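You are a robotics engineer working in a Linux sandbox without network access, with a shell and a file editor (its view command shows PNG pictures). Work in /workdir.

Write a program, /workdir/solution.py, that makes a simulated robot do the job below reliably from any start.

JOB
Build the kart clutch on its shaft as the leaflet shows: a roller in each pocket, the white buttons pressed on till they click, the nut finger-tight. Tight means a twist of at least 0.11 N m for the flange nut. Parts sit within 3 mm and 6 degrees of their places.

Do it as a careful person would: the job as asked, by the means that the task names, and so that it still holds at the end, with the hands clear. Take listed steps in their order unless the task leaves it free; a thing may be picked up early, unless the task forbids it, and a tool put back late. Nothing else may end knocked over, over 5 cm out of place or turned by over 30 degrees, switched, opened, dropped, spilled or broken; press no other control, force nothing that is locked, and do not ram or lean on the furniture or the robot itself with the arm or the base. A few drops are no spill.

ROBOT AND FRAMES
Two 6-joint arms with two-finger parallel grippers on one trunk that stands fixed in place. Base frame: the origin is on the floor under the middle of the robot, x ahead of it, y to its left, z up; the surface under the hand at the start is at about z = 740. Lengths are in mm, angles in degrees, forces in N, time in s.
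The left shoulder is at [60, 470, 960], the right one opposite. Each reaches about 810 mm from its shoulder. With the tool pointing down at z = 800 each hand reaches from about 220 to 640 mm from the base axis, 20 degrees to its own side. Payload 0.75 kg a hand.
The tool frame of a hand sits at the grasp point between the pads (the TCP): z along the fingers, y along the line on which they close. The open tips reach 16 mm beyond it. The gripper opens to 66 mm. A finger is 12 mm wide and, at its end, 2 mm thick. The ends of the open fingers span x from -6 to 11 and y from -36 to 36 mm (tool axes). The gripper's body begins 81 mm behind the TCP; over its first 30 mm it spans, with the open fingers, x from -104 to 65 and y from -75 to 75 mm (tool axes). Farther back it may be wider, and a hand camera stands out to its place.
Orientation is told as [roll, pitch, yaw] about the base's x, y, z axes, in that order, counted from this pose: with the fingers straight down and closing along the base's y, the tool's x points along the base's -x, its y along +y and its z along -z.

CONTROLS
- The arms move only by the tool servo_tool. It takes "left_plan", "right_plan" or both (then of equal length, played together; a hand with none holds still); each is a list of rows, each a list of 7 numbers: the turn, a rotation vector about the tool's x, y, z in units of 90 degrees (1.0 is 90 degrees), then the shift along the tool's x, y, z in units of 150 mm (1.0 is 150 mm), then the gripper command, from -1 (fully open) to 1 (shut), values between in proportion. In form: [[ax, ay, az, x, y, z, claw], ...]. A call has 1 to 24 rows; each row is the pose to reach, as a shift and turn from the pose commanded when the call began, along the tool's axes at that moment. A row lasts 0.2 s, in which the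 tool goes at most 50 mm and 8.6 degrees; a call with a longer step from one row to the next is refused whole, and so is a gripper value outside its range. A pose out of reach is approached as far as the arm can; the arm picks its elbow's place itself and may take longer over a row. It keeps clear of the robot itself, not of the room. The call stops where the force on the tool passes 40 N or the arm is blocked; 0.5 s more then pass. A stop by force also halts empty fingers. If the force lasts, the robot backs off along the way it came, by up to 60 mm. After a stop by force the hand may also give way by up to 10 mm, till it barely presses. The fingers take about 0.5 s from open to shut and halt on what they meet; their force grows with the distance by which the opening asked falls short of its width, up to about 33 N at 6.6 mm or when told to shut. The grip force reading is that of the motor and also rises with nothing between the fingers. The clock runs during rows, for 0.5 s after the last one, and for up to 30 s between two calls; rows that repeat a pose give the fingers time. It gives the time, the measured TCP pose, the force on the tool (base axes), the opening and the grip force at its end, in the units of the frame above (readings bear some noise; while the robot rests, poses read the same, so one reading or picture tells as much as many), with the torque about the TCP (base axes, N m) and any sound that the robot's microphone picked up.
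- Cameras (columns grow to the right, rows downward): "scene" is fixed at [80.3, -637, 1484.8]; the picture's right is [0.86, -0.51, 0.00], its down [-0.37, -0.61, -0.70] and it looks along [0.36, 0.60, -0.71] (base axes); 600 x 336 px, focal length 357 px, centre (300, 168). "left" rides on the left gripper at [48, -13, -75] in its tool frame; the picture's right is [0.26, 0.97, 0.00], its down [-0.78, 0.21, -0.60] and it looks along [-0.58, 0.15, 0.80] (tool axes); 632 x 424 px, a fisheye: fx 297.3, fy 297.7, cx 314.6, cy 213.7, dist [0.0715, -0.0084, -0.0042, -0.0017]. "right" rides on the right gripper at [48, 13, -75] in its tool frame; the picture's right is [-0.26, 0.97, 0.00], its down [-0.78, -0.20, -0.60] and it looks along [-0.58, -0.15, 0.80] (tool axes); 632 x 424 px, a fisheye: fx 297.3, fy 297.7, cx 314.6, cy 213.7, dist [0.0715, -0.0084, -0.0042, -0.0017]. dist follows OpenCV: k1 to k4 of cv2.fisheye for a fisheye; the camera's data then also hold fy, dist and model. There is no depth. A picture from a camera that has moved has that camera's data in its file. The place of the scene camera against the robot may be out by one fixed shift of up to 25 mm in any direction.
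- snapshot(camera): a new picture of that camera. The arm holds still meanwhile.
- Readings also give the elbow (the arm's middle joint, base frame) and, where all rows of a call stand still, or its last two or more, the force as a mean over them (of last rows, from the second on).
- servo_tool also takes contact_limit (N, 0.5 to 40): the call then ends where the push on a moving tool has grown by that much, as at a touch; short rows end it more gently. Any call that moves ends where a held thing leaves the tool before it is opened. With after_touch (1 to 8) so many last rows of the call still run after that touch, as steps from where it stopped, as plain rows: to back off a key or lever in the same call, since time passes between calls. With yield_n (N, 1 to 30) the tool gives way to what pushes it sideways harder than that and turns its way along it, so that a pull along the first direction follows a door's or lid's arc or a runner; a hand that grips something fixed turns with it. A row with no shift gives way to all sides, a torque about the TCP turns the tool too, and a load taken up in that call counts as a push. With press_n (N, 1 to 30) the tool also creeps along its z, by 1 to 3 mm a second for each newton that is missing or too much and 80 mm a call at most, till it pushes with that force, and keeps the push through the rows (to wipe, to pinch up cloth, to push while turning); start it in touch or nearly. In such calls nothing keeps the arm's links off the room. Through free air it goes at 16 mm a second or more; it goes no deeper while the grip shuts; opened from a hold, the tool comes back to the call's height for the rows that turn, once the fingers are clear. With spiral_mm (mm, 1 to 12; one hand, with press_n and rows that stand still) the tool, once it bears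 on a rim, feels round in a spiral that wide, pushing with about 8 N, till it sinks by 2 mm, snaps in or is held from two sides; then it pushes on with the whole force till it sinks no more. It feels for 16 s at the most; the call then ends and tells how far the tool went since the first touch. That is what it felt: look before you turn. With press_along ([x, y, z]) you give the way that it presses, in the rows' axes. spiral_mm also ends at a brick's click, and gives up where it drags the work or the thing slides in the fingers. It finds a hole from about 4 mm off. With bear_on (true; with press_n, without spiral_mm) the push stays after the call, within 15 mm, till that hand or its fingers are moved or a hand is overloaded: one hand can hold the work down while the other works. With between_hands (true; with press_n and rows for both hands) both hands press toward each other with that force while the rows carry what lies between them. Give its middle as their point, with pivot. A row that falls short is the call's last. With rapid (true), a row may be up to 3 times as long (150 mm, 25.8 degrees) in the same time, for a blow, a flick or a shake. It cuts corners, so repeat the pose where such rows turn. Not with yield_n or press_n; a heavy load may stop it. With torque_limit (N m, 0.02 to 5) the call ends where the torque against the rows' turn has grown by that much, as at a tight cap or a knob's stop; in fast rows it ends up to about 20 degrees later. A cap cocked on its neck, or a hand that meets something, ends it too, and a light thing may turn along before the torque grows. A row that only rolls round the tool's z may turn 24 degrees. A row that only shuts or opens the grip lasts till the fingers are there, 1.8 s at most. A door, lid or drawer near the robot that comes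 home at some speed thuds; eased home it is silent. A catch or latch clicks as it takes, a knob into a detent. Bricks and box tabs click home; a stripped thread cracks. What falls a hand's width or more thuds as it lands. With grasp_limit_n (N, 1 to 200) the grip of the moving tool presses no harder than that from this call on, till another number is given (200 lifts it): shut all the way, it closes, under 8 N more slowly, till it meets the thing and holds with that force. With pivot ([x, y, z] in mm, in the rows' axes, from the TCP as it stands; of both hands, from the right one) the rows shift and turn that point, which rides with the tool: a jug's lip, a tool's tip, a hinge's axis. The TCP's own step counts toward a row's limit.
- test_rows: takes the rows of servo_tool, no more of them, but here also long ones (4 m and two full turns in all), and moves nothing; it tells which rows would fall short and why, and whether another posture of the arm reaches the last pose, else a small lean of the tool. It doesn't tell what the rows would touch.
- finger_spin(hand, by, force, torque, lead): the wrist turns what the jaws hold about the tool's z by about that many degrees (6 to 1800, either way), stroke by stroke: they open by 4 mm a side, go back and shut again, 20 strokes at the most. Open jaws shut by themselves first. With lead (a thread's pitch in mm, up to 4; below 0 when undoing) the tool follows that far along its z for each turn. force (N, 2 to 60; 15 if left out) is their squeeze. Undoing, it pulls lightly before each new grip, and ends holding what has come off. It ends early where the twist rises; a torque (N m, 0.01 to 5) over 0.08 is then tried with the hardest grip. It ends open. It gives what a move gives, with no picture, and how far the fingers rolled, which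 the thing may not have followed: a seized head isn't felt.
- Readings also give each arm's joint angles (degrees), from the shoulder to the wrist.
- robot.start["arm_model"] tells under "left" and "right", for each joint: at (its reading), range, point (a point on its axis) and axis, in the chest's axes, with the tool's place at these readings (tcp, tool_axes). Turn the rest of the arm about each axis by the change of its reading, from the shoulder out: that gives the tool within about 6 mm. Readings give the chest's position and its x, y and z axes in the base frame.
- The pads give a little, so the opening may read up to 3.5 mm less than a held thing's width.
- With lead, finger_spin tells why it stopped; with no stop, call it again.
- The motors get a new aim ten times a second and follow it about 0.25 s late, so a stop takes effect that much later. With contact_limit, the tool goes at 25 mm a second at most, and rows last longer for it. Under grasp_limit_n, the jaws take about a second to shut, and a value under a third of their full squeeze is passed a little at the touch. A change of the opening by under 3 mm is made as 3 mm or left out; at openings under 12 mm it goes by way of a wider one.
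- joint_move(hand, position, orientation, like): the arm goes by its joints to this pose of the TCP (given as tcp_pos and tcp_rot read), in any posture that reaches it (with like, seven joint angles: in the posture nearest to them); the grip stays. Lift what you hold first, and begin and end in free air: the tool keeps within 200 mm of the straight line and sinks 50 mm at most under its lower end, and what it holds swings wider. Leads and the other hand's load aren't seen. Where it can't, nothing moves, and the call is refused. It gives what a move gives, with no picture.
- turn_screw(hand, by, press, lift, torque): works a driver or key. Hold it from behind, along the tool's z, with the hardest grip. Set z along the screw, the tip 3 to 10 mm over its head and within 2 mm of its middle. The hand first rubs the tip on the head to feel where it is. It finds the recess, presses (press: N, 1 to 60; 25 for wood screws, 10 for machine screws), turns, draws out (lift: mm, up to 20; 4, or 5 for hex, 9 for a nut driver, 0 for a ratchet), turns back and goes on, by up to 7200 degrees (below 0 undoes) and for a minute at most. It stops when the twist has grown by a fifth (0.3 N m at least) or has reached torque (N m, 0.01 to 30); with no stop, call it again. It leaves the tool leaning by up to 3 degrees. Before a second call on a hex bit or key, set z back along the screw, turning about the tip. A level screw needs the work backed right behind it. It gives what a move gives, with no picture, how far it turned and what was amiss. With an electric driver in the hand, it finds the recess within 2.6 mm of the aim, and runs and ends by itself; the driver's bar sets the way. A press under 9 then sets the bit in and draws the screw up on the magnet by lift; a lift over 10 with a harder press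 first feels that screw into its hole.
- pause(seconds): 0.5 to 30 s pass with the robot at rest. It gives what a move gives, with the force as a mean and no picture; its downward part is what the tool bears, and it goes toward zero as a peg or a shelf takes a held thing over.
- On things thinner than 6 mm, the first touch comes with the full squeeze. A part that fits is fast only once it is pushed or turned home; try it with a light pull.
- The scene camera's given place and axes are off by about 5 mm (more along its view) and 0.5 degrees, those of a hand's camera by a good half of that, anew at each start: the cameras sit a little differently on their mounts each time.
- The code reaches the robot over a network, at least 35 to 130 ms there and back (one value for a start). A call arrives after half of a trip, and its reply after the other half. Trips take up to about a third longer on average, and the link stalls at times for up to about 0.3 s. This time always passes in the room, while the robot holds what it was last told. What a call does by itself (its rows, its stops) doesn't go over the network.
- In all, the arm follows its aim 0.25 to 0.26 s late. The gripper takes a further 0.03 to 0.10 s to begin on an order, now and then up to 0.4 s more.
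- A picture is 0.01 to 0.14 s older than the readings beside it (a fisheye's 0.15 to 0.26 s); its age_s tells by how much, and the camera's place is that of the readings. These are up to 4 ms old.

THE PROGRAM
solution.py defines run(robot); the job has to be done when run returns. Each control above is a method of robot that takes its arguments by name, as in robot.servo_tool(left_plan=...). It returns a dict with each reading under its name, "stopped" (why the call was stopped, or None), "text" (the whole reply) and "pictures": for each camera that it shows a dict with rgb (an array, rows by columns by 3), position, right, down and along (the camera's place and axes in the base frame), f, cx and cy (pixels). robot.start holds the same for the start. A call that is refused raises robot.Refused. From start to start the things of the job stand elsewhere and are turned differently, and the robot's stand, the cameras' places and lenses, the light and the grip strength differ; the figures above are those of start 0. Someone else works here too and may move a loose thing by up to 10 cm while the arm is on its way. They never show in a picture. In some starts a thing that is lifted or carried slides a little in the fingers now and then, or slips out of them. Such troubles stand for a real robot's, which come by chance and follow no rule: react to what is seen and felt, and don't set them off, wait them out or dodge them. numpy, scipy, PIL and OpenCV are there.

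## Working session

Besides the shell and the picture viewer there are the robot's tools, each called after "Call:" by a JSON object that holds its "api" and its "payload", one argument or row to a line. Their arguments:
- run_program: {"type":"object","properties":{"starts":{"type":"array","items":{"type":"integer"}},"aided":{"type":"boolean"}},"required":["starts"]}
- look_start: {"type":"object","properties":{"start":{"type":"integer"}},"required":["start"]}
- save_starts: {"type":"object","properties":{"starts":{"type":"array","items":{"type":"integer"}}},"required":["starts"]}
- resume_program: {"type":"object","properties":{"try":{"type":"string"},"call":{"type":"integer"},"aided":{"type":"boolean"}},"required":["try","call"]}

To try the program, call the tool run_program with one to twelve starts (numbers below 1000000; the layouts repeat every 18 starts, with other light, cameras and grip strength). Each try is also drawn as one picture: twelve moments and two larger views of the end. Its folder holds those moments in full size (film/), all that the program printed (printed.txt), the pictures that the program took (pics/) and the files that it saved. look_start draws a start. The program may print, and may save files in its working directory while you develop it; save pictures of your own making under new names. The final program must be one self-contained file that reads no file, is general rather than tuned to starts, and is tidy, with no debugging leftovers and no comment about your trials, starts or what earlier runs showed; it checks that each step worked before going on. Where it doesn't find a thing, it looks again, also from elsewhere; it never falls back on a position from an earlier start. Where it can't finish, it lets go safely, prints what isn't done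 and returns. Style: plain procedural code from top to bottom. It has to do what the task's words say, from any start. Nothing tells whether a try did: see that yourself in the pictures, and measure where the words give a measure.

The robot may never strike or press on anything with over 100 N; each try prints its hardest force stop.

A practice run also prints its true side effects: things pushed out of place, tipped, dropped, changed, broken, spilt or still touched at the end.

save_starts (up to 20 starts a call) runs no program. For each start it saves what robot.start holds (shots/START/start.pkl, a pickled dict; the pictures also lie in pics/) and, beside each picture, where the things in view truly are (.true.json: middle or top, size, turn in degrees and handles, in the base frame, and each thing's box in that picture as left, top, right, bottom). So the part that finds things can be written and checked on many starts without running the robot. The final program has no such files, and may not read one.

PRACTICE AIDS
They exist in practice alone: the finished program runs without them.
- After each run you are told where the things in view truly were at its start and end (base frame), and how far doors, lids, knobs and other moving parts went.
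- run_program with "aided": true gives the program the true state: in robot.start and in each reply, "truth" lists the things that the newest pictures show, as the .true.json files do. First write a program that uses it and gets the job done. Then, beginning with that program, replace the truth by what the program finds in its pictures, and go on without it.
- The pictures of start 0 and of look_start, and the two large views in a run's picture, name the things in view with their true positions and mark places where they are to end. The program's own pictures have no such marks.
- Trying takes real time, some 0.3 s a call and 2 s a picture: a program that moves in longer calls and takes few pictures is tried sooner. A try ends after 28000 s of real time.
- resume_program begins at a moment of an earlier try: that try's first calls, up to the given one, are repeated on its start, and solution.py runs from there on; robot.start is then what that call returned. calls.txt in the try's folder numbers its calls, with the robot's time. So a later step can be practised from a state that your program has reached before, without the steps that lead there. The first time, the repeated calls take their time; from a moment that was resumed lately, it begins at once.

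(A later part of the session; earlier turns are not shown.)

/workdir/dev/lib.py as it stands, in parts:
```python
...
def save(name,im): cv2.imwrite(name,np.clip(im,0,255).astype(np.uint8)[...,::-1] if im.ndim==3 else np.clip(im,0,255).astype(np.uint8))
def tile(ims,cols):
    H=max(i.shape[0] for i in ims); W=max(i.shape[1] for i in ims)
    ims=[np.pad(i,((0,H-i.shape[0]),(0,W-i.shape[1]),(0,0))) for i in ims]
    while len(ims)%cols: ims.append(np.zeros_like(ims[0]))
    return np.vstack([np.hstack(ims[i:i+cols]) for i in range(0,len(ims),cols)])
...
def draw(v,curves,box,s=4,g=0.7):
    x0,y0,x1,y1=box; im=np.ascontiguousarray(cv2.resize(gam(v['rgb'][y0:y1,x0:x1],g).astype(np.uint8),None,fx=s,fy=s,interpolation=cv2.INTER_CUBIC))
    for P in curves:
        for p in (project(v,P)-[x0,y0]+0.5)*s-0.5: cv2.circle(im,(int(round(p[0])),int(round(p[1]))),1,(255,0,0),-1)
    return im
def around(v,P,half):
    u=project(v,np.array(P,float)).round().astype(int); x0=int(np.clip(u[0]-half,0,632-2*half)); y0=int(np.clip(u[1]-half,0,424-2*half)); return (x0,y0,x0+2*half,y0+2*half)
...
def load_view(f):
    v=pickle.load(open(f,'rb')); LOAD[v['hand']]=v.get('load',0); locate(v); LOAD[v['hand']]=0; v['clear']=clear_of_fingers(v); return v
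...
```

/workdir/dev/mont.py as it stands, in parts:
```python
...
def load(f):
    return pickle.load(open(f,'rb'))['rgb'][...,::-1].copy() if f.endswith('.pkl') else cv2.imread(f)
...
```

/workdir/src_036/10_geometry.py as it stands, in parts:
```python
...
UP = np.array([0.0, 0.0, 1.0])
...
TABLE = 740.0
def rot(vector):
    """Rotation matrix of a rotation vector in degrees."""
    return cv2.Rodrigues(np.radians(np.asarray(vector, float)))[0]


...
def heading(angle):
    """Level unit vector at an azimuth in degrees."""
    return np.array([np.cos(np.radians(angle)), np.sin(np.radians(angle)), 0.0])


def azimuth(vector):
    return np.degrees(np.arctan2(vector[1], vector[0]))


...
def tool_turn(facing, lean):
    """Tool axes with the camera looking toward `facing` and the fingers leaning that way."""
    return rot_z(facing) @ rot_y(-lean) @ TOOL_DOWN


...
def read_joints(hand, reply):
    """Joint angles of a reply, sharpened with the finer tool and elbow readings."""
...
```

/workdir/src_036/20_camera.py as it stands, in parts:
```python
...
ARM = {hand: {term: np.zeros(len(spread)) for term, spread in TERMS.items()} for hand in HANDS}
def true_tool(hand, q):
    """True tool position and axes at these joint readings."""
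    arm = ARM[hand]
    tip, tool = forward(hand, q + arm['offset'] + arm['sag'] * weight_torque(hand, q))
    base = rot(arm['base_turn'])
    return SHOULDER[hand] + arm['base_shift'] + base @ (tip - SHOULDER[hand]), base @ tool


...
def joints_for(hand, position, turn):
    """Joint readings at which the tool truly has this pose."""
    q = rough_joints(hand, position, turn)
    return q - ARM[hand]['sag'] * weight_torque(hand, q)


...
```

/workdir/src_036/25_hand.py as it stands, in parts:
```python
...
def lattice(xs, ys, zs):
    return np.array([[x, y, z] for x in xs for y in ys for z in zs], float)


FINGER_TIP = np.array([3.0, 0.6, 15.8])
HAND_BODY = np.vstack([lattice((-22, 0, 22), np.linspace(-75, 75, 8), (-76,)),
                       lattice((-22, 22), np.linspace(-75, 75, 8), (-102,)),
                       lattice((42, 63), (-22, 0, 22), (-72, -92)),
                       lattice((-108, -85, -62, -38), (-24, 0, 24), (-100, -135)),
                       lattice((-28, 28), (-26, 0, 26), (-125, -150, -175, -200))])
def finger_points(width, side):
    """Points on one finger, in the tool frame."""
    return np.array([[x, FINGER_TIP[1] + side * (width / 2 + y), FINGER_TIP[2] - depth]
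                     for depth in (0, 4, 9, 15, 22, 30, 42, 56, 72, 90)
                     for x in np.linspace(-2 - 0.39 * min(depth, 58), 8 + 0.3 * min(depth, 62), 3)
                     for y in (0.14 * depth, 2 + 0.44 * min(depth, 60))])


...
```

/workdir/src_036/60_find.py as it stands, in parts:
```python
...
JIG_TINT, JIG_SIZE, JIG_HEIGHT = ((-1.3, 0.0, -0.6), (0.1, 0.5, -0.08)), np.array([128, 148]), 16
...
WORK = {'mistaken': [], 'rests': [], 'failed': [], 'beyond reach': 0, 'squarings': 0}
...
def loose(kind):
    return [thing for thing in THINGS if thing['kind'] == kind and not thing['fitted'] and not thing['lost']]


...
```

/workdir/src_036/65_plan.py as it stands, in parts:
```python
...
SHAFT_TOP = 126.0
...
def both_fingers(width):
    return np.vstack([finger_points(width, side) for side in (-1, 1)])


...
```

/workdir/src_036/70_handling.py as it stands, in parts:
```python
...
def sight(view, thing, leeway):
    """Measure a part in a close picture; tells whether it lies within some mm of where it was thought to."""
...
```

```bash
cd /workdir; cat > dev/t11p.py <<'E'
exec(open('/workdir/dev/lib.py').read())
def dbg(*a): pass
for d,s,vn,calls in (('036_start227',109,113,range(114,120)),('036_start227',127,130,range(131,135)),('036_start245',93,96,range(97,102)),('036_start263',146,149,range(150,153))):
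    globals().update(pickle.load(open('runs/%s/s%d.pkl'%(d,s),'rb')))
    L={l[0]:l for l in pickle.load(open('runs/%s/log.pkl'%d,'rb'))}
    v=load_view('runs/%s/v%03d.pkl'%(d,vn))
    T=[t for t in v['truth'] if 'button' in t['name']]; t=max(T,key=lambda t:t['centre'][0])
    b=max(loose('button'),key=lambda t:t['position'][0]); sight(v,b,3)
    print(d,'true',t['centre'],t.get('yaw'),'est',b['position'],azimuth(b['turn'][:,2]),'axis',WORK['axis'],[x['centre'] for x in v['truth'] if 'jig' in x['name'] or 'shaft' in x['name']])
    rail = lattice(np.linspace(-22, 22, 7), np.linspace(-75, 75, 21), np.linspace(-102, -76, 4))
    for c in calls:
        if c not in L: continue
        r=L[c][3]; q=read_joints('right',r); tip,tool=true_tool('right',q); w=r['right_width']
        P=tip+np.vstack([HAND_BODY,rail,both_fingers(w)])@tool.T; o=np.abs(P-WORK['axis'])
        fs=np.maximum(np.linalg.norm(o[:,:2],axis=1)-8.5,o[:,2]-SHAFT_TOP); fj=(o-[*JIG_SIZE/2,JIG_HEIGHT]).max(1)
        nb=len(HAND_BODY)+len(rail)
        lo=[(tip+finger_points(w,sd)@tool.T) for sd in (-1,1)]
        lo=[(p[p[:,2].argmin()]-b['position'])@np.array([b['turn'][:,2],np.cross(UP,b['turn'][:,2]),UP]).T for p in lo]
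        print(' ',c,'q',q,'aim-q',L[c][4]['right']-q,'w %.1f'%w,'F',r.get('right_mean force',r['right_contact_force']),'shaft %.1f jig %.1f'%(fs.min(),fj.min()),(P[fj.argmin()]-tip)@tool,'low',*lo)
E
python3 dev/t11p.py; grep -n "JIG_SIZE\b.*=\|JIG_HEIGHT =\|^KINDS" -A3 src/*.py | head -30
```

```text
036_start227 true [621.0, -40.0, 746.0] 63.0 est [624.75 -39.27 746.5 ] 66.23845992051416 axis [548.2  -59.94 740.  ] [[545.0, -60.0, 775.0]]
  114 q [ 26.58  67.81  49.32  72.84  36.64 -54.46] aim-q [-1.77 -8.83 10.74  5.11  0.8  -7.27] w 19.0 F [-6.35, -3.5, 2.72] shaft 2.0 jig 1.6 [ 63. -22. -72.] low [ -5.89 -11.98   4.79] [ 0.06  5.36 15.04]
  115 q [ 26.57  67.83  49.31  74.32  37.1  -54.38] aim-q [ 0.44 -0.57 -1.17 -1.28 -0.73  0.36] w 19.0 F [3.47, 1.95, -1.44] shaft 1.4 jig 1.2 [ 63. -22. -72.] low [ -4.14 -10.12   7.22] [ 1.76  6.93 17.96]
  116 q [ 26.54  69.32  49.06  77.15  36.58 -57.86] aim-q [ 0.08 -2.85 -0.45 -2.89  0.6   3.92] w 18.8 F [-5.3, -2.79, 5.75] shaft 2.0 jig -1.0 [ 63. -22. -72.] low [ -4.02 -10.23  -4.14] [1.68 6.76 6.42]
  117 q [ 26.5   69.51  48.69  76.91  36.83 -57.39] aim-q [ 0.11 -0.64 -0.07  1.   -0.37 -1.01] w 19.0 F [-2.71, -1.77, 3.28] shaft 2.1 jig -1.1 [ 63. -22. -72.] low [ -3.86 -10.42  -4.35] [1.89 6.69 6.39]
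  118 q [ 26.46  69.53  48.68  77.03  36.9  -57.37] aim-q [ 0.12 -0.57 -0.32  0.46 -0.07 -0.01] w 18.8 F [-2.95, -2.18, 3.77] shaft 2.4 jig -1.0 [ 63. -22. -72.] low [ -3.89 -10.39  -4.19] [1.79 6.53 6.49]
  119 q [ 26.24  69.23  48.59  77.03  36.8  -57.17] aim-q [ 0.29 -0.13 -0.6  -0.06  0.32  0.61] w 0.0 F [1.46, 0.46, -0.03] shaft 4.5 jig 0.2 [ 63. -22. -72.] low [-1.49 -6.39  4.86] [-0.94 -4.76  5.89]
036_start227 true [621.0, -34.0, 746.0] 155.0 est [624.12 -33.68 746.5 ] 68.7216178614421 axis [548.2  -59.94 740.  ] [[545.0, -60.0, 775.0]]
  131 q [ 26.59  68.31  47.76  70.13  38.58 -51.37] aim-q [-1.86 -8.68 10.61  4.73  0.52 -7.11] w 19.0 F [-7.12, -3.86, 3.02] shaft 1.0 jig 1.5 [ 63. -22. -72.] low [-10.9  -10.14   4.57] [-4.4   6.85 15.06]
  132 q [ 26.57  68.32  47.79  70.94  38.69 -51.86] aim-q [ 0.41 -0.87 -0.64 -0.28 -0.66  0.44] w 19.0 F [3.02, 1.11, -0.94] shaft 1.0 jig 1.9 [ 63. -22. -72.] low [-10.11  -9.84   5.65] [-3.7   7.11 16.26]
  133 q [ 26.55  69.55  47.91  73.72  37.93 -55.08] aim-q [ 0.07 -2.79 -0.44 -2.73  0.8   3.32] w 18.8 F [-1.43, -0.78, 2.59] shaft 1.7 jig -1.1 [ 20.6  -14.68 -26.2 ] low [-10.24  -9.9   -4.91] [-3.96  6.93  5.57]
  134 q [ 26.54  69.29  47.69  73.02  38.11 -54.48] aim-q [ 0.04 -0.38 -0.19  0.96 -0.32 -0.76] w 0.0 F [-1.81, -0.93, 0.76] shaft 1.4 jig -0.2 [ 63. -22. -72.] low [-6.86 -2.82  3.15] [-6.26 -1.2   4.15]
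036_start245 true [621.0, -40.0, 746.0] 63.0 est [624.54 -36.82 746.5 ] 68.68520170649425 axis [547.63 -59.58 740.  ] [[545.0, -60.0, 775.0]]
  97 q [ 26.43  68.47  48.4   72.71  37.99 -54.09] aim-q [-1.64 -9.07 11.41  5.25 -0.44 -7.03] w 18.9 F [-6.9, -3.67, 2.89] shaft 2.7 jig 1.3 [ 63. -22. -72.] low [-8.1  -9.48  3.93] [-1.78  7.49 14.35]
  98 q [ 26.44  69.67  48.38  76.31  37.31 -58.1 ] aim-q [ 0.3  -1.66 -1.41 -3.76  0.7   4.65] w 18.9 F [-1.68, -0.97, 2.17] shaft 2.8 jig -0.5 [ 63.  -0. -72.] low [-6.66 -9.83 -4.03] [-0.53  7.24  6.35]
  99 q [ 26.38  69.74  48.41  76.73  37.21 -58.26] aim-q [ 0.01 -0.44 -0.9   0.02  0.23 -0.19] w 18.9 F [-3.64, -1.68, 3.96] shaft 3.3 jig -0.9 [ 63.  -0. -72.] low [ -6.84 -10.67  -4.27] [-0.67  6.35  6.18]
  100 q [ 26.35  69.84  48.31  77.73  37.4  -57.87] aim-q [ 0.05 -0.55 -0.82 -1.66  0.    0.67] w 18.9 F [-0.76, -0.9, 2.96] shaft 3.0 jig -1.4 [ 63. -22. -72.] low [ -5.72 -10.28  -3.03] [0.5  6.47 7.8 ]
  101 q [ 26.22  69.84  47.99  77.41  37.49 -57.68] aim-q [ 0.11 -0.47 -0.47 -0.22  0.05  0.56] w 0.0 F [-4.13, -2.29, 1.58] shaft 4.1 jig -0.6 [ 63. -22. -72.] low [-3.03 -4.61  3.57] [-2.44 -3.    4.6 ]
036_start263 true [621.0, -40.0, 746.0] 63.0 est [625.05 -38.09 746.5 ] 67.35737468083799 axis [548.23 -59.83 740.  ] [[545.0, -59.0, 775.0]]
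  150 q [ 26.08  69.3   46.42  71.01  40.1  -54.38] aim-q [ -1.34 -10.05  13.23   6.44  -2.74  -7.09] w 18.9 F [-6.34, -3.06, 2.36] shaft 5.4 jig 4.0 [ 63. -22. -72.] low [-7.45 -9.98  4.31] [-2.09  7.47 14.49]
  151 q [ 26.08  70.42  46.37  72.94  39.61 -56.77] aim-q [ 0.32 -1.77 -1.12 -2.13  0.53  2.98] w 18.9 F [-4.22, -2.23, 2.35] shaft 5.4 jig -0.6 [10.7  11.31  6.8 ] low [-7.65 -9.48 -5.31] [-2.38  8.02  4.84]
  152 q [ 26.07  70.42  46.26  72.93  39.49 -56.97] aim-q [-0.05 -0.62 -0.75  0.57 -0.16 -0.27] w 10.9 F [-0.95, 0.0, 1.41] shaft 5.6 jig -0.3 [ 20.6  -10.73 -26.2 ] low [-6.35 -7.09 -2.64] [-3.11  3.75  3.57]
src/60_find.py:7:KINDS = {
src/60_find.py-8-    'ramp plate': (1, 50, 16, (-2, -2, -3), (2, -0.15, -0.6), (16, 46)),
src/60_find.py-9-    'sliding sheave': (1, 52, 34, (-1.2, -0.32, -0.62), (1, -0.05, -0.2), (14, 49)),
src/60_find.py-10-    'fixed sheave': (1, 52, 58, (-1.2, -0.2, 0.12), (1, 0.13, 2), (14, 49)),
--
src/60_find.py:21:JIG_TINT, JIG_SIZE, JIG_HEIGHT = ((-1.3, 0.0, -0.6), (0.1, 0.5, -0.08)), np.array([128, 148]), 16
src/60_find.py-22-BOLT = np.array([55, 65])
src/60_find.py-23-THINGS = []
src/60_find.py-24-WORK = {'mistaken': [], 'rests': [], 'failed': [], 'beyond reach': 0, 'squarings': 0}
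--
src/65_plan.py:21:    heights[(np.abs(grid - WORK['axis'])[..., :2] <= JIG_SIZE / 2).all(2)] = TABLE + JIG_HEIGHT
src/65_plan.py-22-    for bolt in lattice((-BOLT[0], BOLT[0]), (-BOLT[1], BOLT[1]), (0,)):
src/65_plan.py-23-        raise_disc(heights, WORK['axis'] + bolt, 8, TABLE + 22)
src/65_plan.py-24-    heights[grid[..., 0] < ROBOT_FRONT] = TABLE + 95
```

```bash
cd /workdir; python3 - <<'E'
import pickle
s=pickle.load(open('shots/11/start.pkl','rb'))
for j in s['arm_model']['right']['joints'] if isinstance(s['arm_model']['right'],dict) and 'joints' in s['arm_model']['right'] else [s['arm_model']['right']]: print(j)
E
cat > dev/t11q.py <<'E'
exec(open('/workdir/dev/lib.py').read())
def dbg(*a): pass
rail = lattice(np.linspace(-22, 22, 7), np.linspace(-75, 75, 21), np.linspace(-102, -76, 4))
for d,s,vn in (('036_start227',109,113),('036_start245',93,96),('036_start263',146,149)):
    globals().update(pickle.load(open('runs/%s/s%d.pkl'%(d,s),'rb')))
    v=load_view('runs/%s/v%03d.pkl'%(d,vn))
    b=max(loose('button'),key=lambda t:t['position'][0]); sight(v,b,3)
    mid,ax=b['position'],b['turn'][:,2]; facing=azimuth(ax)
    print(d,mid,facing,ARM['right']['offset'])
    def parts(x,W):
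        shift,askew,lean,tilt=x
        turn=rot(tilt*heading(facing+askew))@tool_turn(facing+askew,lean)
        F=both_fingers(W)@turn.T; c=(turn@(FINGER_TIP+[5,0,0]))
        # the mid corner on the line through the axis along the tilted 'down'
        n=np.cross(turn[:,1],heading(facing+askew)); n*=np.sign(n[2])
        p=mid+shift*ax-c; depth=(p[2]+F[:,2].min()-TABLE)/n[2]; p=p-depth*n
        q=joints_for('right',p,turn)
        def dj(P):
            o=np.abs(P-WORK['axis']); return (o-[*JIG_SIZE/2,JIG_HEIGHT]).max(1).min(), np.maximum(np.linalg.norm(o[:,:2],axis=1)-8.5,o[:,2]-SHAFT_TOP).min()
        B=p+np.vstack([HAND_BODY,rail])@turn.T
        return dict(q1=q[1],cam=dj(B)[0],shaft=dj(B)[1],fing=dj(p+F)[0],table=B[:,2].min()-TABLE,depth=depth)
    for W,Q in ((19,69.6),(19,70.1),(16,70.1),(16,70.4)):
      for sh in (-5,-2,0):
        def f(x):
            r=parts([sh,*x],W); return -min(r['cam']-1,r['shaft']-1,r['fing']+1,r['table']-2,10*(Q-r['q1'])+1,r['depth']+0.5)
        o=differential_evolution(f,[(-25,25),(20,58),(0,40)],seed=0,maxiter=40,popsize=12,polish=False)
        print('  W',W,'Q',Q,'shift',sh,o.x,'%.1f'%-o.fun,{k:round(float(x),1) for k,x in parts([sh,*o.x],W).items()})
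E
python3 dev/t11q.py
```

```text
{'at': [50.11, 7.49, 0.0, 72.64, 0.01, 101.06, 49.84], 'range': [[-175.0, 175.0], [-104.0, 70.0], [0.0, 0.0], [2.0, 178.0], [-175.0, 175.0], [-105.0, 126.0], [-175.0, 175.0]], 'point': [[60.0, -470.0, -48.0], [60.0, -470.0, 0.0], [60.0, -470.0, 0.0], [122.9, -394.7, 289.7], [249.3, -243.5, 324.0], [312.5, -167.9, 341.1], [311.1, -169.6, 236.4]], 'axis': [[0.0, 0.0, 1.0], [-0.7673, 0.6413, 0.0], [0.0, 0.0, 0.0], [-0.7673, 0.6413, 0.0], [0.6318, 0.7559, 0.1715], [-0.7673, 0.6412, 0.0002], [-0.0134, -0.0157, -0.9998]], 'slides': [False, False, False, False, False, False, False], 'tcp': [309.9, -171.1, 141.4], 'tool_axes': [[-0.9999, -0.004, 0.0127], [-0.0042, 0.9999, -0.0156], [-0.0126, -0.0157, -0.9998]]}
036_start227 [624.75 -39.27 746.5 ] 66.23845992051416 [ 0.45  0.26 -0.16 -2.05 -0.57 -2.14]
  W 19 Q 69.6 shift -5 [-19.86  48.6   30.48] 0.1 {'q1': 69.7, 'cam': 3.0, 'shaft': 2.3, 'fing': -0.9, 'table': 8.9, 'depth': 0.8}
  W 19 Q 69.6 shift -2 [-18.38  50.84  29.27] -0.5 {'q1': 69.7, 'cam': 0.5, 'shaft': 0.5, 'fing': -0.1, 'table': 5.7, 'depth': 1.0}
  W 19 Q 69.6 shift 0 [-17.54  51.78  28.23] -2.1 {'q1': 69.9, 'cam': -1.1, 'shaft': -1.0, 'fing': -0.2, 'table': 4.5, 'depth': 1.2}
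  W 19 Q 70.1 shift -5 [-20.16  47.98  31.33] 0.3 {'q1': 70.2, 'cam': 3.0, 'shaft': 3.2, 'fing': -0.7, 'table': 9.5, 'depth': 0.6}
  W 19 Q 70.1 shift -2 [-17.9   50.49  29.25] 0.0 {'q1': 70.2, 'cam': 1.0, 'shaft': 1.0, 'fing': -0.1, 'table': 6.3, 'depth': 1.0}
  W 19 Q 70.1 shift 0 [-17.05  51.44  28.22] -1.5 {'q1': 70.4, 'cam': -0.5, 'shaft': -0.5, 'fing': -0.2, 'table': 5.1, 'depth': 1.2}
  W 16 Q 70.1 shift -5 [-21.6   46.31  31.2 ] 0.0 {'q1': 70.2, 'cam': 2.1, 'shaft': 1.0, 'fing': -1.0, 'table': 11.3, 'depth': 1.5}
  W 16 Q 70.1 shift -2 [-18.22  50.32  29.51] -0.4 {'q1': 70.2, 'cam': 0.6, 'shaft': 0.6, 'fing': -1.0, 'table': 5.7, 'depth': 1.8}
  W 16 Q 70.1 shift 0 [-17.39  51.27  28.53] -2.0 {'q1': 70.4, 'cam': -1.0, 'shaft': -1.0, 'fing': -1.5, 'table': 4.5, 'depth': 2.0}
  W 16 Q 70.4 shift -5 [-17.53  49.29  29.44] 0.1 {'q1': 70.5, 'cam': 2.2, 'shaft': 3.7, 'fing': -0.9, 'table': 7.4, 'depth': 1.8}
  W 16 Q 70.4 shift -2 [-17.93  50.12  29.46] -0.1 {'q1': 70.5, 'cam': 0.9, 'shaft': 0.9, 'fing': -1.0, 'table': 6.1, 'depth': 1.8}
  W 16 Q 70.4 shift 0 [-17.1   51.07  28.51] -1.6 {'q1': 70.7, 'cam': -0.6, 'shaft': -0.6, 'fing': -1.4, 'table': 4.9, 'depth': 2.0}
036_start245 [624.54 -36.82 746.5 ] 68.68520170649425 [ 0.53  0.19 -0.26 -2.08 -0.53 -2.19]
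  W 19 Q 69.6 shift -5 [-21.2   50.48  29.69] 0.1 {'q1': 69.7, 'cam': 1.1, 'shaft': 1.1, 'fing': -0.7, 'table': 6.2, 'depth': 0.9}
  W 19 Q 69.6 shift -2 [-19.94  51.89  28.19] -2.3 {'q1': 69.9, 'cam': -1.3, 'shaft': -1.3, 'fing': -0.2, 'table': 4.4, 'depth': 1.2}
  W 19 Q 69.6 shift 0 [-19.2   52.94  27.42] -4.0 {'q1': 70.1, 'cam': -3.0, 'shaft': -2.9, 'fing': -0.7, 'table': 2.9, 'depth': 1.4}
  W 19 Q 70.1 shift -5 [-20.97  50.13  30.1 ] 0.4 {'q1': 70.2, 'cam': 1.4, 'shaft': 1.8, 'fing': -0.6, 'table': 6.6, 'depth': 0.8}
  W 19 Q 70.1 shift -2 [-19.38  51.55  28.08] -1.7 {'q1': 70.4, 'cam': -0.7, 'shaft': -0.7, 'fing': -0.2, 'table': 4.9, 'depth': 1.2}
  W 19 Q 70.1 shift 0 [-18.66  52.53  27.29] -3.4 {'q1': 70.5, 'cam': -2.4, 'shaft': -2.3, 'fing': -0.7, 'table': 3.6, 'depth': 1.4}
  W 16 Q 70.1 shift -5 [-20.48  49.99  29.12] -0.1 {'q1': 70.2, 'cam': 1.1, 'shaft': 0.9, 'fing': -1.1, 'table': 6.4, 'depth': 1.9}
  W 16 Q 70.1 shift -2 [-19.72  51.4   28.39] -2.1 {'q1': 70.4, 'cam': -1.1, 'shaft': -1.1, 'fing': -1.5, 'table': 4.4, 'depth': 2.0}
  W 16 Q 70.1 shift 0 [-18.91  52.36  27.44] -3.7 {'q1': 70.6, 'cam': -2.7, 'shaft': -2.7, 'fing': -1.8, 'table': 3.1, 'depth': 2.1}
  W 16 Q 70.4 shift -5 [-20.59  49.55  29.46] 0.1 {'q1': 70.5, 'cam': 1.7, 'shaft': 1.1, 'fing': -0.9, 'table': 7.0, 'depth': 1.8}
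  W 16 Q 70.4 shift -2 [-5.48 54.49 10.72] -5.1 {'q1': 71.0, 'cam': -4.0, 'shaft': -4.1, 'fing': -6.1, 'table': 3.8, 'depth': 4.7}
  W 16 Q 70.4 shift 0 [-18.6   52.13  27.33] -3.4 {'q1': 70.8, 'cam': -2.4, 'shaft': -2.4, 'fing': -1.8, 'table': 3.5, 'depth': 2.1}
036_start263 [625.05 -38.09 746.5 ] 67.35737468083799 [ 0.43  0.12  0.24 -2.02 -0.56 -1.87]
  W 19 Q 69.6 shift -5 [-20.44  49.72  30.03] 0.3 {'q1': 69.7, 'cam': 1.9, 'shaft': 1.6, 'fing': -0.7, 'table': 7.3, 'depth': 0.9}
  W 19 Q 69.6 shift -2 [-19.11  51.45  28.69] -1.5 {'q1': 69.9, 'cam': -0.5, 'shaft': -0.5, 'fing': 0.0, 'table': 4.9, 'depth': 1.1}
  W 19 Q 69.6 shift 0 [-16.7   38.86   1.76] -5.4 {'q1': 69.5, 'cam': 17.5, 'shaft': -4.4, 'fing': -6.2, 'table': 33.5, 'depth': 6.1}
  W 19 Q 70.1 shift -5 [-21.07  48.42  30.6 ] 0.5 {'q1': 70.2, 'cam': 1.9, 'shaft': 1.5, 'fing': -0.5, 'table': 9.1, 'depth': 0.8}
  W 19 Q 70.1 shift -2 [-18.6   51.11  28.64] -1.0 {'q1': 70.3, 'cam': 0.0, 'shaft': 0.0, 'fing': 0.0, 'table': 5.5, 'depth': 1.1}
  W 19 Q 70.1 shift 0 [-4.44 54.27  9.15] -5.3 {'q1': 70.4, 'cam': -4.2, 'shaft': -4.2, 'fing': -6.3, 'table': 4.8, 'depth': 4.7}
  W 16 Q 70.1 shift -5 [-19.05  49.7   28.99] -0.1 {'q1': 70.2, 'cam': 1.5, 'shaft': 1.8, 'fing': -1.1, 'table': 6.9, 'depth': 1.9}
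  W 16 Q 70.1 shift -2 [-6.75 55.4  14.79] -4.6 {'q1': 70.6, 'cam': -3.6, 'shaft': -3.5, 'fing': -4.6, 'table': 1.2, 'depth': 4.1}
  W 16 Q 70.1 shift 0 [-5.69 54.46  9.77] -5.5 {'q1': 69.9, 'cam': -4.5, 'shaft': -4.5, 'fing': -6.5, 'table': 4.1, 'depth': 4.9}
  W 16 Q 70.4 shift -5 [-19.06  49.45  29.4 ] 0.1 {'q1': 70.5, 'cam': 1.9, 'shaft': 2.2, 'fing': -0.9, 'table': 7.1, 'depth': 1.8}
  W 16 Q 70.4 shift -2 [-18.68  50.74  28.96] -1.1 {'q1': 70.6, 'cam': -0.1, 'shaft': -0.1, 'fing': -1.2, 'table': 5.2, 'depth': 1.9}
  W 16 Q 70.4 shift 0 [-5.54 54.34  9.67] -5.5 {'q1': 70.0, 'cam': -4.3, 'shaft': -4.5, 'fing': -6.5, 'table': 4.3, 'depth': 4.9}
```

```bash
cd /workdir; awk '$1>=215 && $1<=345' runs/036_start233/dbg.txt | cut -c1-150 | grep -v "fits\|regrip\|in hand" | head -120; sed -n 1,45p src/60_find.py
```

```text
215 bring 0 [0.1 0.6 0.4]
217 down [-0.4 -0.3  0.9] [-1.7 -2.3  1.4]
218 gripped 11.70
223 sheave [ 0.4 -0.2  0. ] 0.24 0.43
224 bring 1 [ 0.   0.2 -0.6]
225 sink 12.56 7.56 [ 1.3  0.3 -3. ] [-3.5 -4.5  0.1]
226 sink 2.96 5.50 [ 0.4 -0.9  0.1] [-2.  -2.6  0.6]
233 sheave [ 1.4 -0.3  0. ] -0.65 0.61
233 pocket 120 [-0.   1.1 -0.4] 1.00
233 ## done roller cpu 3 t 581.40
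233 == roller right 0.43 fit 24/0 -89/-10
237 sight roller [0.6 1.5 0. ] 0.77 90.00 0.58 1.00
238 bring 0 [0.4 1.  1.2]
239 down [ 0.2 -0.4 -0.4] [-2.3 -3.4  1.6]
240 gripped 11.70
246 sheave [ 1.8 -0.2  0. ] 0.35 0.62
247 bring 1 [ 0.2 -0.9 -0.5]
248 sink 12.46 7.46 [ 0.6 -0.  -4.3] [-4.5 -4.4  0.1]
249 sink 4.25 5.50 [-0.6 -0.9 -0.2] [-0.9 -0.5  1.4]
255 sheave [ 1.8 -0.2  0. ] 0.58 0.62
255 pocket 120 [-0.   1.  -0.5] 1.00
255 pocket 180 [-0.  -0.4 -0.9] 1.00
255 ## done roller cpu 2 t 629.50
255 == roller right 0.78 fit 22/-25 -88/-25
259 sight roller [0.4 1.1 0. ] 1.48 90.00 0.61 1.00
260 bring 0 [-0.2  0.1  0.8]
261 down [-0.1 -1.4  0.2] [-0.  -0.   1.5]
262 gripped 11.70
268 sheave [2. 0. 0.] 0.12 0.54
269 bring 1 [0.2 0.1 1.1]
270 sink 10.87 5.87 [ 0.2 -1.  -6.1] [-0.5 -0.3  1.2]
271 sink 6.12 5.50 [-1.1 -1.1 -1.7] [1.  1.1 1.4]
272 sink 1.67 5.50 [-0.1  0.2  3.1] [-1.5 -1.6  1.9]
278 sheave [-0.5 -1.1  0. ] -2.67 0.60
278 pocket 0 [-0.  -2.5 -0.5] 1.00
278 pocket 120 [ 0.  -1.   5.3] 0.56
278 pocket 180 [-0.   3.1 -7.3] 0.41
281 sheave [-0.3 -0.2  0. ] 0.18 0.57
281 pocket 0 [-0.  -2.1 -0.1] 1.00
281 pocket 120 [0.  1.5 6.1] 0.44
281 pocket 180 [-0.   2.1 -6.9] 0.34
284 sheave [-0.4 -0.8  0. ] -0.14 0.60
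284 pocket 0 [-0.   2.  -1.7] 1.00
284 pocket 120 [ 0.  -2.1  4.3] 0.58
284 pocket 180 [-0.   2.7 -6.9] 0.39
284 == roller right 0.43 fit 21/0 -91/-10
288 sight roller [0.9 1.1 0. ] 2.29 90.00 0.56 1.00
289 bring 0 [-0.7  0.4  1.3]
290 down [0.3 0.1 0.1] [0.9 0.5 1.3]
291 gripped 11.70
297 sheave [-0.1 -0.8  0. ] 0.05 0.60
300 bring 3 [ 0.1  0.3 -2.6]
301 sink 14.57 9.57 [ -2.5  -3.5 -14.1] [-4.1 -3.5 10.5]
304 felt [ -4.7  -1.8 -10.7] [ 1.8  1.4 -1.5]
305 sink 10.74 5.74 [-1.2  0.5 -3.7] [-4.  -3.5  2.5]
306 sink 3.69 5.69 [-2.1 -0.1 -3. ] [-5.  -5.6  6.9]
312 sheave [ 1.1 -0.2  0. ] -26.02 0.61
312 pocket 0 [-0.  -0.5 -0.2] 1.00
312 pocket 120 [0.  2.4 3.9] 0.44
312 pocket 180 [-0.  -0.7 -0.7] 1.00
312 ## done roller cpu 3 t 762.60
312 == roller right 0.67 fit 25/0 -177/-29
316 sight roller [0.1 1.4 0. ] 1.32 90.00 0.57 1.00
318 bring 1 [0.6 0.6 1.7]
319 down [-0.4 -0.4 -0.5] [-2.1 -3.4  1.4]
320 gripped 12.00
327 sheave [ 0.8 -0.6  0. ] 0.42 0.59
328 bring 1 [-0.5  0.  -0.1]
329 sink 12.07 7.07 [ 0.1  0.8 -3.6] [-2.6 -3.9  0.8]
330 sink 3.64 5.64 [-0.5 -0.4 -0.2] [-2.2 -2.8  2.1]
336 sheave [ 1.2 -0.4  0. ] 0.36 0.58
336 pocket 0 [-0.  -1.6 -1.1] 1.00
336 pocket 120 [ 0.  -2.6  4.1] 0.50
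336 pocket 180 [ 0.  -0.5  0.7] 1.00
336 pocket 300 [0.  0.7 0.4] 1.00
336 ## done roller cpu 3 t 817.00
336 == roller right 0.94 fit 26/0 -56/-29
340 sight roller [-0.6  0.4  0. ] 2.76 90.00 0.57 1.00
341 bring 0 [ 0.1 -0.7 -1.6]
343 down [-0.7  0.   0.4] [-1.5 -2.1  1.2]
344 gripped 11.70
# ---------------------------------------------------------------- finding the parts
# A tint is a colour's lightness, redness and yellowness against the bench's wood.

LEVEL = np.eye(3)[:2]

# count, radius and height as it stands, lowest and highest tint, and the ring that has this tint
KINDS = {
    'ramp plate': (1, 50, 16, (-2, -2, -3), (2, -0.15, -0.6), (16, 46)),
    'sliding sheave': (1, 52, 34, (-1.2, -0.32, -0.62), (1, -0.05, -0.2), (14, 49)),
    'fixed sheave': (1, 52, 58, (-1.2, -0.2, 0.12), (1, 0.13, 2), (14, 49)),
    'roller': (6, 9, 13, (-2, -3, -0.45), (1, -0.28, 2), (0, 7)),
    'idler': (1, 17, 14, (-2, 0.13, 0.05), (1, 2, 2), (12, 17)),
    'spacer': (1, 16, 10, (-3, -0.3, -0.7), (-0.3, 0.04, -0.05), (9, 15.5)),
    'washer': (1, 16, 5, (-0.35, -0.3, -0.62), (1, 0, -0.14), (7.5, 15)),
    'nut': (1, 12.5, 14, (-2, -0.15, 0.14), (1, 0.15, 2), (5, 12)),
    'button': (3, 6.5, 21, (-0.05, -0.3, -0.62), (1, 0, -0.13), (0, 7))}
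ROLLING = ('roller', 'button')
# The tilts of its axis at which a part can come to rest, the usual one first.
TILTS = {'spacer': (0, 90), 'idler': (0, 90), 'roller': (90, 0), 'button': (90, 0, 180), 'nut': (0, 106, 180)}
ROBOT_FRONT, RACK_HEIGHT = 175, 8
JIG_TINT, JIG_SIZE, JIG_HEIGHT = ((-1.3, 0.0, -0.6), (0.1, 0.5, -0.08)), np.array([128, 148]), 16
BOLT = np.array([55, 65])
THINGS = []
WORK = {'mistaken': [], 'rests': [], 'failed': [], 'beyond reach': 0, 'squarings': 0}


def wood_colour(view):
    """The wood's colour in a picture, judged by its hue in this camera's other pictures."""
    if 'wood' not in view:
        top, seen = top_view(view, level_grid((200, -600), (680, 560), TABLE, 4.0), 0.3)
        colours = top[seen] if seen.sum() > 100 else view['rgb'][view['clear'] > 0].astype(np.float32)
        known = ARM[view['hand']].get('wood', np.median(colours, axis=0))
        tints = tint_of(colours, known)
        alike = (np.abs(tints) < [0.6, 0.08, 0.14]).all(1)
        view['wood'] = np.median(colours[alike], axis=0) if alike.sum() > 100 else known
    return view['wood']


def tint_of(colours, wood):
    logs = np.log(colours + 10) - np.log(wood + 10)
    return logs @ np.array([[2, 2, 2], [6, -6, 0], [3, 3, -6]], np.float32).T / 6


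def tint_map(views, grid):
    """Median tint of a level grid over several pictures, and where any of them shows it."""
```

```bash
cd /workdir; cat > dev/rstat.py <<'E'
import glob,re,numpy as np,sys
rows=[]
for f in sorted(glob.glob('runs/03[016]_start*/dbg.txt')+glob.glob('runs/029_start*/dbg.txt')):
    L=open(f).read().split('\n'); cur=None
    for l in L:
        if ' == ' in l: cur=dict(kind=l.split()[2],z=None,f=f,call=l.split()[0],head=l,p=[]) if ' fit ' in l else None
        if not cur or cur['kind']!='roller': continue
        nums=lambda s:[float(x) for x in s.split()]
        B=re.findall(r'\[([^\]]*)\]',l)
        if ' sink ' in l or ' felt ' in l: cur['z']=nums(B[0])[2]; cur['F']=nums(B[1])[2]
        if ' sheave [' in l and cur['z'] is not None and 'rot' not in cur: cur['rot']=float(l.split(']')[1].split()[0]); rows.append(cur)
        if ' pocket ' in l and B: cur['p'].append((np.hypot(*nums(B[0])[1:]),float(l.split()[-1])))
z=np.array([r['z'] for r in rows]); rot=np.abs([r['rot'] for r in rows])
for lo,hi in ((-5,-2),(-2,-1),(-1,0),(0,0.7),(0.7,1.5),(1.5,2.3),(2.3,9)):
    m=(z>=lo)&(z<hi); print(lo,hi,m.sum(),'rot median %.1f p90 %.1f max %.1f'%(np.median(rot[m]),np.percentile(rot[m],90),rot[m].max()) if m.any() else '')
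P=np.array([p for r in rows for p in r['p']]); print(len(P)); 
for lo,hi in ((0,2),(2,2.5),(2.5,3),(3,3.5),(3.5,4),(4,5),(5,6),(6,20)):
    m=(P[:,0]>=lo)&(P[:,0]<hi); print(lo,hi,m.sum(),np.round(np.percentile(P[m,1],[0,10,50]),2) if m.any() else '')
for r in rows:
    bad=[(round(a,1),b) for a,b in r['p'] if a>3.3 or b<0.8]
    if bad and '233' not in r['f']: print(r['f'][5:-8],r['call'],r['z'],bad)
E
python3 dev/rstat.py; grep -n "def likeness" -A22 src/*.py | cut -d- -f3- 
```

```text
-5 -2 6 rot median 1.1 p90 14.3 max 26.0
-2 -1 10 rot median 0.9 p90 6.3 max 10.7
-1 0 67 rot median 0.3 p90 2.6 max 8.2
0 0.7 53 rot median 0.9 p90 4.1 max 8.0
0.7 1.5 67 rot median 0.6 p90 2.8 max 4.1
1.5 2.3 34 rot median 1.0 p90 4.2 max 7.0
2.3 9 28 rot median 0.8 p90 3.4 max 5.5
977
0 2 743 [1. 1. 1.]
2 2.5 149 [0.99 1.   1.  ]
2.5 3 68 [1. 1. 1.]
3 3.5 3 [1. 1. 1.]
3.5 4 0 
4 5 5 [0.44 0.45 0.5 ]
5 6 4 [0.47 0.48 0.54]
6 20 5 [0.34 0.36 0.41]
036_start245 420 -0.0 [(np.float64(5.9), 0.47), (np.float64(6.7), 0.42), (np.float64(5.0), 0.72)]
036_start245 451 2.0 [(np.float64(5.9), 0.6), (np.float64(5.7), 0.51)]
src/60_find.py:136:def likeness(view, kind, positions, turns):
    """How much of a part has the part's hue in a picture (0 to 1), at one or many poses."""
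    _, radius, height, low, high, (inner, outer) = KINDS[kind]
    if kind in ROLLING and is_lying(turns.reshape(-1, 3, 3)[0]):
        spots = np.tile(circle(3, radius * 0.8)[::2, 0], (4, 1))
        spots = spots + np.linspace(4 - height / 2, height / 2 - 4, 4).repeat(8)[:, None] * turns[..., None, :, 2]
    else:
        top = {'fixed sheave': 6, 'sliding sheave': 18, 'ramp plate': 4, 'nut': 8, 'roller': 4, 'button': 0}
        ring = 7.3 if kind == 'roller' else (inner + outer) / 2
        spots = circle(ring, top.get(kind, height))[:, 0] @ turns.swapaxes(-1, -2)
    pixels = project(view, positions[..., None, :] + spots)
    shown = sample(view['clear'], pixels, cv2.INTER_NEAREST)
    tints = tint_of(sample(view['rgb'], pixels).astype(np.float32), wood_colour(view))
    return (shown * within(tints, (-9,) + low[1:], (9,) + high[1:])).sum(-1) / np.maximum(shown.sum(-1), 4)


def postures(kind, place, stray):
    """The poses in which a part may rest at a place; a stray one may have tumbled."""
    floors = [TABLE + JIG_HEIGHT * (np.abs(place - WORK['axis'])[:2] < JIG_SIZE / 2).all()]
    if kind == 'roller':
        racked = any(gap(place, rest_place) < 15 for rest_place in WORK['rests'])
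        floors = [floors[0], floors[0] + RACK_HEIGHT][racked and not stray:]
    yaws = (0, 90) if kind == 'roller' else (0, 90, 180, 270)
```

```bash
cd /workdir; awk '$1>=400 && $1<=520' runs/036_start245/dbg.txt | cut -c1-150 | grep -v "fits\|regrip\|in hand\|bring\|down\|gripped\|sight " | head -70; cat > dev/t_tip.py <<'E'
exec(open('/workdir/dev/lib.py').read())
ims=[]
for d,calls in (('036_start233',(255,278,281,284,312,336)),('036_start245',tuple(int(a) for a in sys.argv[1:]))):
    ARM.update(pickle.load(open('runs/%s/arm.pkl'%d,'rb')))
    for c in calls:
        v=load_view('runs/%s/v%03d.pkl'%(d,c)); T=v['truth']
        s=[t for t in T if 'sliding' in t['name']][0]
        print(d,c,s['centre'],s.get('yaw'),[(t['centre'],t.get('tilt')) for t in T if 'roller' in t['name'] and t['centre'][2]>800])
        ims.append(draw(v,[],around(v,np.array(s['centre'])+[2,0,3],100),2))
save('pics/tip.png',tile(ims,4))
E
ls runs/036_start245/v4*.pkl | tr '\n' ' ' | sed 's/runs.036_start245.//g'
```

```text
410 sink 16.50 13.00 [-0.3  0.6 -2.7] [-1.8 -2.4  1.7]
411 sink 2.66 5.50 [-0.3 -0.6 -0.4] [-3.4 -5.7  6.4]
414 == roller left 0.91 fit -59/0 -36/40
420 == roller left 0.91 fit -57/0 -36/40
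432 sheave [-2.7  0.6  0. ] -0.08 0.42
434 sink 10.08 5.50 [ 0.5 -0.2 -4.8] [-1.8  2.5  1. ]
435 sink 4.77 5.50 [-0.6  0.7 -1.3] [-0.2  1.1  1.6]
436 sink 1.27 5.50 [-0.6  0.8 -0. ] [-0.8  2.1  2.3]
445 sheave [-0.1 -1.7  0. ] 7.95 0.61
445 pocket 120 [0.  0.8 0. ] 1.00
445 pocket 180 [0.  1.1 1.7] 1.00
445 pocket 240 [-0.  -2.  -0.1] 1.00
445 pocket 300 [ 0.  -1.   5.8] 0.47
448 sheave [ 1.  -0.3  0. ] -0.03 0.58
448 pocket 120 [0.  0.8 0.1] 1.00
448 pocket 180 [0.  2.1 1.2] 1.00
448 pocket 240 [-0.  -2.1 -0.4] 1.00
448 pocket 300 [0.  0.3 6.7] 0.42
451 sheave [-0.2 -2.   0. ] 0.04 0.61
451 pocket 120 [-0.   1.  -0.2] 1.00
451 pocket 180 [0.  0.6 1.5] 1.00
451 pocket 300 [ 0.  -0.9  4.9] 0.72
451 == roller right 0.88 fit 148/-25 -88/-25
465 sheave [ 0.3 -1.9  0. ] -0.11 0.61
468 sink 10.42 5.50 [-1.4 -1.5 -8. ] [1.5 1.  1.3]
469 sink 8.02 5.50 [ 1.1 -0.2 -3. ] [-3.1 -1.6  0.6]
470 sink 2.97 5.50 [ 0.7 -0.3  2. ] [-3.  -1.7  1.8]
476 sheave [-0.5 -1.9  0. ] -0.81 0.62
476 pocket 0 [-0.   1.9 -0.3] 1.00
476 pocket 120 [0.  1.1 0.1] 1.00
476 pocket 180 [0.  1.1 1.1] 1.00
476 pocket 240 [ 0.  -2.1  0. ] 1.00
476 pocket 300 [ 0.  -1.7  5.7] 0.60
476 ## done roller cpu 2 t 1211.20
v401.pkl v406.pkl v420.pkl v423.pkl v429.pkl v432.pkl v445.pkl v448.pkl v451.pkl v454.pkl v461.pkl v465.pkl v476.pkl v485.pkl v488.pkl v492.pkl v495.pkl v498.pkl 
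```

```bash
cd /workdir; python3 dev/t_tip.py 445 448 451 476 485 498 | cut -c1-260; awk '$1>=476 && $1<=720' runs/036_start245/dbg.txt | cut -c1-150 | grep "==\|pocket\|SETB\|sheave" | head -40; tail -25 runs/036_start245/printed.txt | cut -c1-200
```

```text
036_start233 255 [447.0, -10.0, 822.0] -149.0 [([447.0, -45.0, 827.0], 90), ([418.0, -27.0, 827.0], 90)]
036_start233 278 [444.0, -10.0, 822.0] -151.0 [([442.0, -44.0, 828.0], 41), ([446.0, 26.0, 827.0], 90), ([415.0, -28.0, 828.0], 138)]
036_start233 281 [444.0, -10.0, 822.0] -151.0 [([442.0, -44.0, 828.0], 41), ([446.0, 26.0, 827.0], 90), ([415.0, -28.0, 828.0], 138)]
036_start233 284 [444.0, -10.0, 822.0] -151.0 [([442.0, -44.0, 828.0], 41), ([446.0, 26.0, 827.0], 90), ([415.0, -28.0, 828.0], 138)]
036_start233 312 [446.0, -10.0, 822.0] -177.0 [([430.0, -41.0, 827.0], 90), ([462.0, 21.0, 827.0], 90), ([412.0, -12.0, 828.0], 143), ([451.0, -50.0, 828.0], 45)]
036_start233 336 [446.0, -10.0, 822.0] -177.0 [([480.0, -8.0, 827.0], 90), ([431.0, -41.0, 827.0], 90), ([463.0, 22.0, 827.0], 90), ([412.0, -13.0, 828.0], 142), ([451.0, -49.0, 828.0], 47)]
036_start245 445 [545.0, -61.0, 822.0] -88.0 [([573.0, -44.0, 827.0], 90), ([516.0, -81.0, 828.0], 133), ([514.0, -44.0, 827.0], 90), ([543.0, -28.0, 827.0], 90)]
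036_start245 448 [545.0, -61.0, 822.0] -88.0 [([573.0, -44.0, 827.0], 90), ([516.0, -81.0, 828.0], 133), ([514.0, -44.0, 827.0], 90), ([543.0, -28.0, 827.0], 90)]
036_start245 451 [545.0, -61.0, 822.0] -88.0 [([573.0, -44.0, 827.0], 90), ([516.0, -81.0, 828.0], 133), ([514.0, -44.0, 827.0], 90), ([543.0, -28.0, 827.0], 90)]
036_start245 476 [545.0, -61.0, 822.0] -89.0 [([545.0, -93.0, 827.0], 90), ([573.0, -44.0, 827.0], 90), ([516.0, -80.0, 828.0], 133), ([514.0, -43.0, 827.0], 90), ([543.0, -28.0, 827.0], 90)]
036_start245 485 [545.0, -61.0, 822.0] -89.0 [([545.0, -93.0, 827.0], 90), ([573.0, -44.0, 827.0], 90), ([516.0, -80.0, 828.0], 133), ([514.0, -43.0, 827.0], 90), ([543.0, -28.0, 827.0], 90)]
036_start245 498 [545.0, -61.0, 822.0] -89.0 [([545.0, -93.0, 827.0], 90), ([573.0, -44.0, 827.0], 90), ([516.0, -80.0, 828.0], 133), ([514.0, -43.0, 827.0], 90), ([543.0, -28.0, 827.0], 90)]
476 sheave [-0.5 -1.9  0. ] -0.81 0.62
476 pocket 0 [-0.   1.9 -0.3] 1.00
476 pocket 120 [0.  1.1 0.1] 1.00
476 pocket 180 [0.  1.1 1.1] 1.00
476 pocket 240 [ 0.  -2.1  0. ] 1.00
476 pocket 300 [ 0.  -1.7  5.7] 0.60
537 turn sheave inf {-90: np.float64(inf), -60: np.float64(2.7345418047032686), -30: np.float64(7.9560708142564405), 30: np.float64(20.613458620206014
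541 sight sliding sheave [-1.2  0.1  0. ] 0.26 0.00 0.44 0.37
556 sheave [-0.6 -1.8  0. ] 0.53 0.62
556 pocket 0 [-0.  -0.6 -0.7] 1.00
556 pocket 120 [0.  1.7 0. ] 1.00
556 pocket 180 [ 0.  -1.4  0.6] 1.00
556 pocket 240 [0.  0.2 0.1] 1.00
556 pocket 300 [0.  0.6 5.7] 0.51
556 == roller right 1.07 fit -62/0 -88/-29
569 sheave [-0.8 -1.9  0. ] -0.11 0.62
578 sheave [ 1.2 -0.7  0. ] -8.15 0.64
578 pocket 0 [-0.  -0.1 -0.7] 1.00
578 pocket 60 [0.  0.4 0.2] 1.00
578 pocket 120 [-0.   1.3 -1. ] 1.00
578 pocket 180 [-0.  -0.2 -0.3] 1.00
578 pocket 240 [ 0.  -2.6  1. ] 1.00
578 pocket 300 [ 0.  -1.2  0.2] 1.00
578 == button right 3.49 shift -56/0 150/0
595 == button left 1.57 fit -120/45 160/-45
611 sheave [-0.8 -0.3  0. ] -0.13 0.47
617 sheave [-0.7 -0.7  0. ] -0.37 0.43
633 sheave [ 0.5 -2.1  0. ] -1.50 0.59
633 pocket 0 [0.  0.5 0.9] 1.00
633 pocket 60 [-0.   0.3 -0.4] 1.00
633 pocket 120 [-0.   1.4 -0.4] 1.00
633 pocket 180 [-0.   0.5 -0.6] 1.00
633 pocket 240 [ 0.  -2.2  0.9] 1.00
633 pocket 300 [-0.   1.2 -0.6] 1.00
633 == button left inf fit 98/35 -180/-55
633 SETBACK the button is beyond reach
640 sheave [ 0.5 -2.4  0. ] 0.08 0.59
640 pocket 0 [0.  0.6 0.4] 1.00
640 pocket 60 [-0.   0.1 -0.8] 1.00
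640 pocket 120 [-0.   1.2 -0.2] 1.00
setback: the grip on the button missed
setback: the fingers met something over the button
setback: the fingers met something over the button
setback: the fingers met something over the button
setback: the button is beyond reach
setback: the button is beyond reach
the button is beyond reach
not done: button, ramp plate, washer, nut
```

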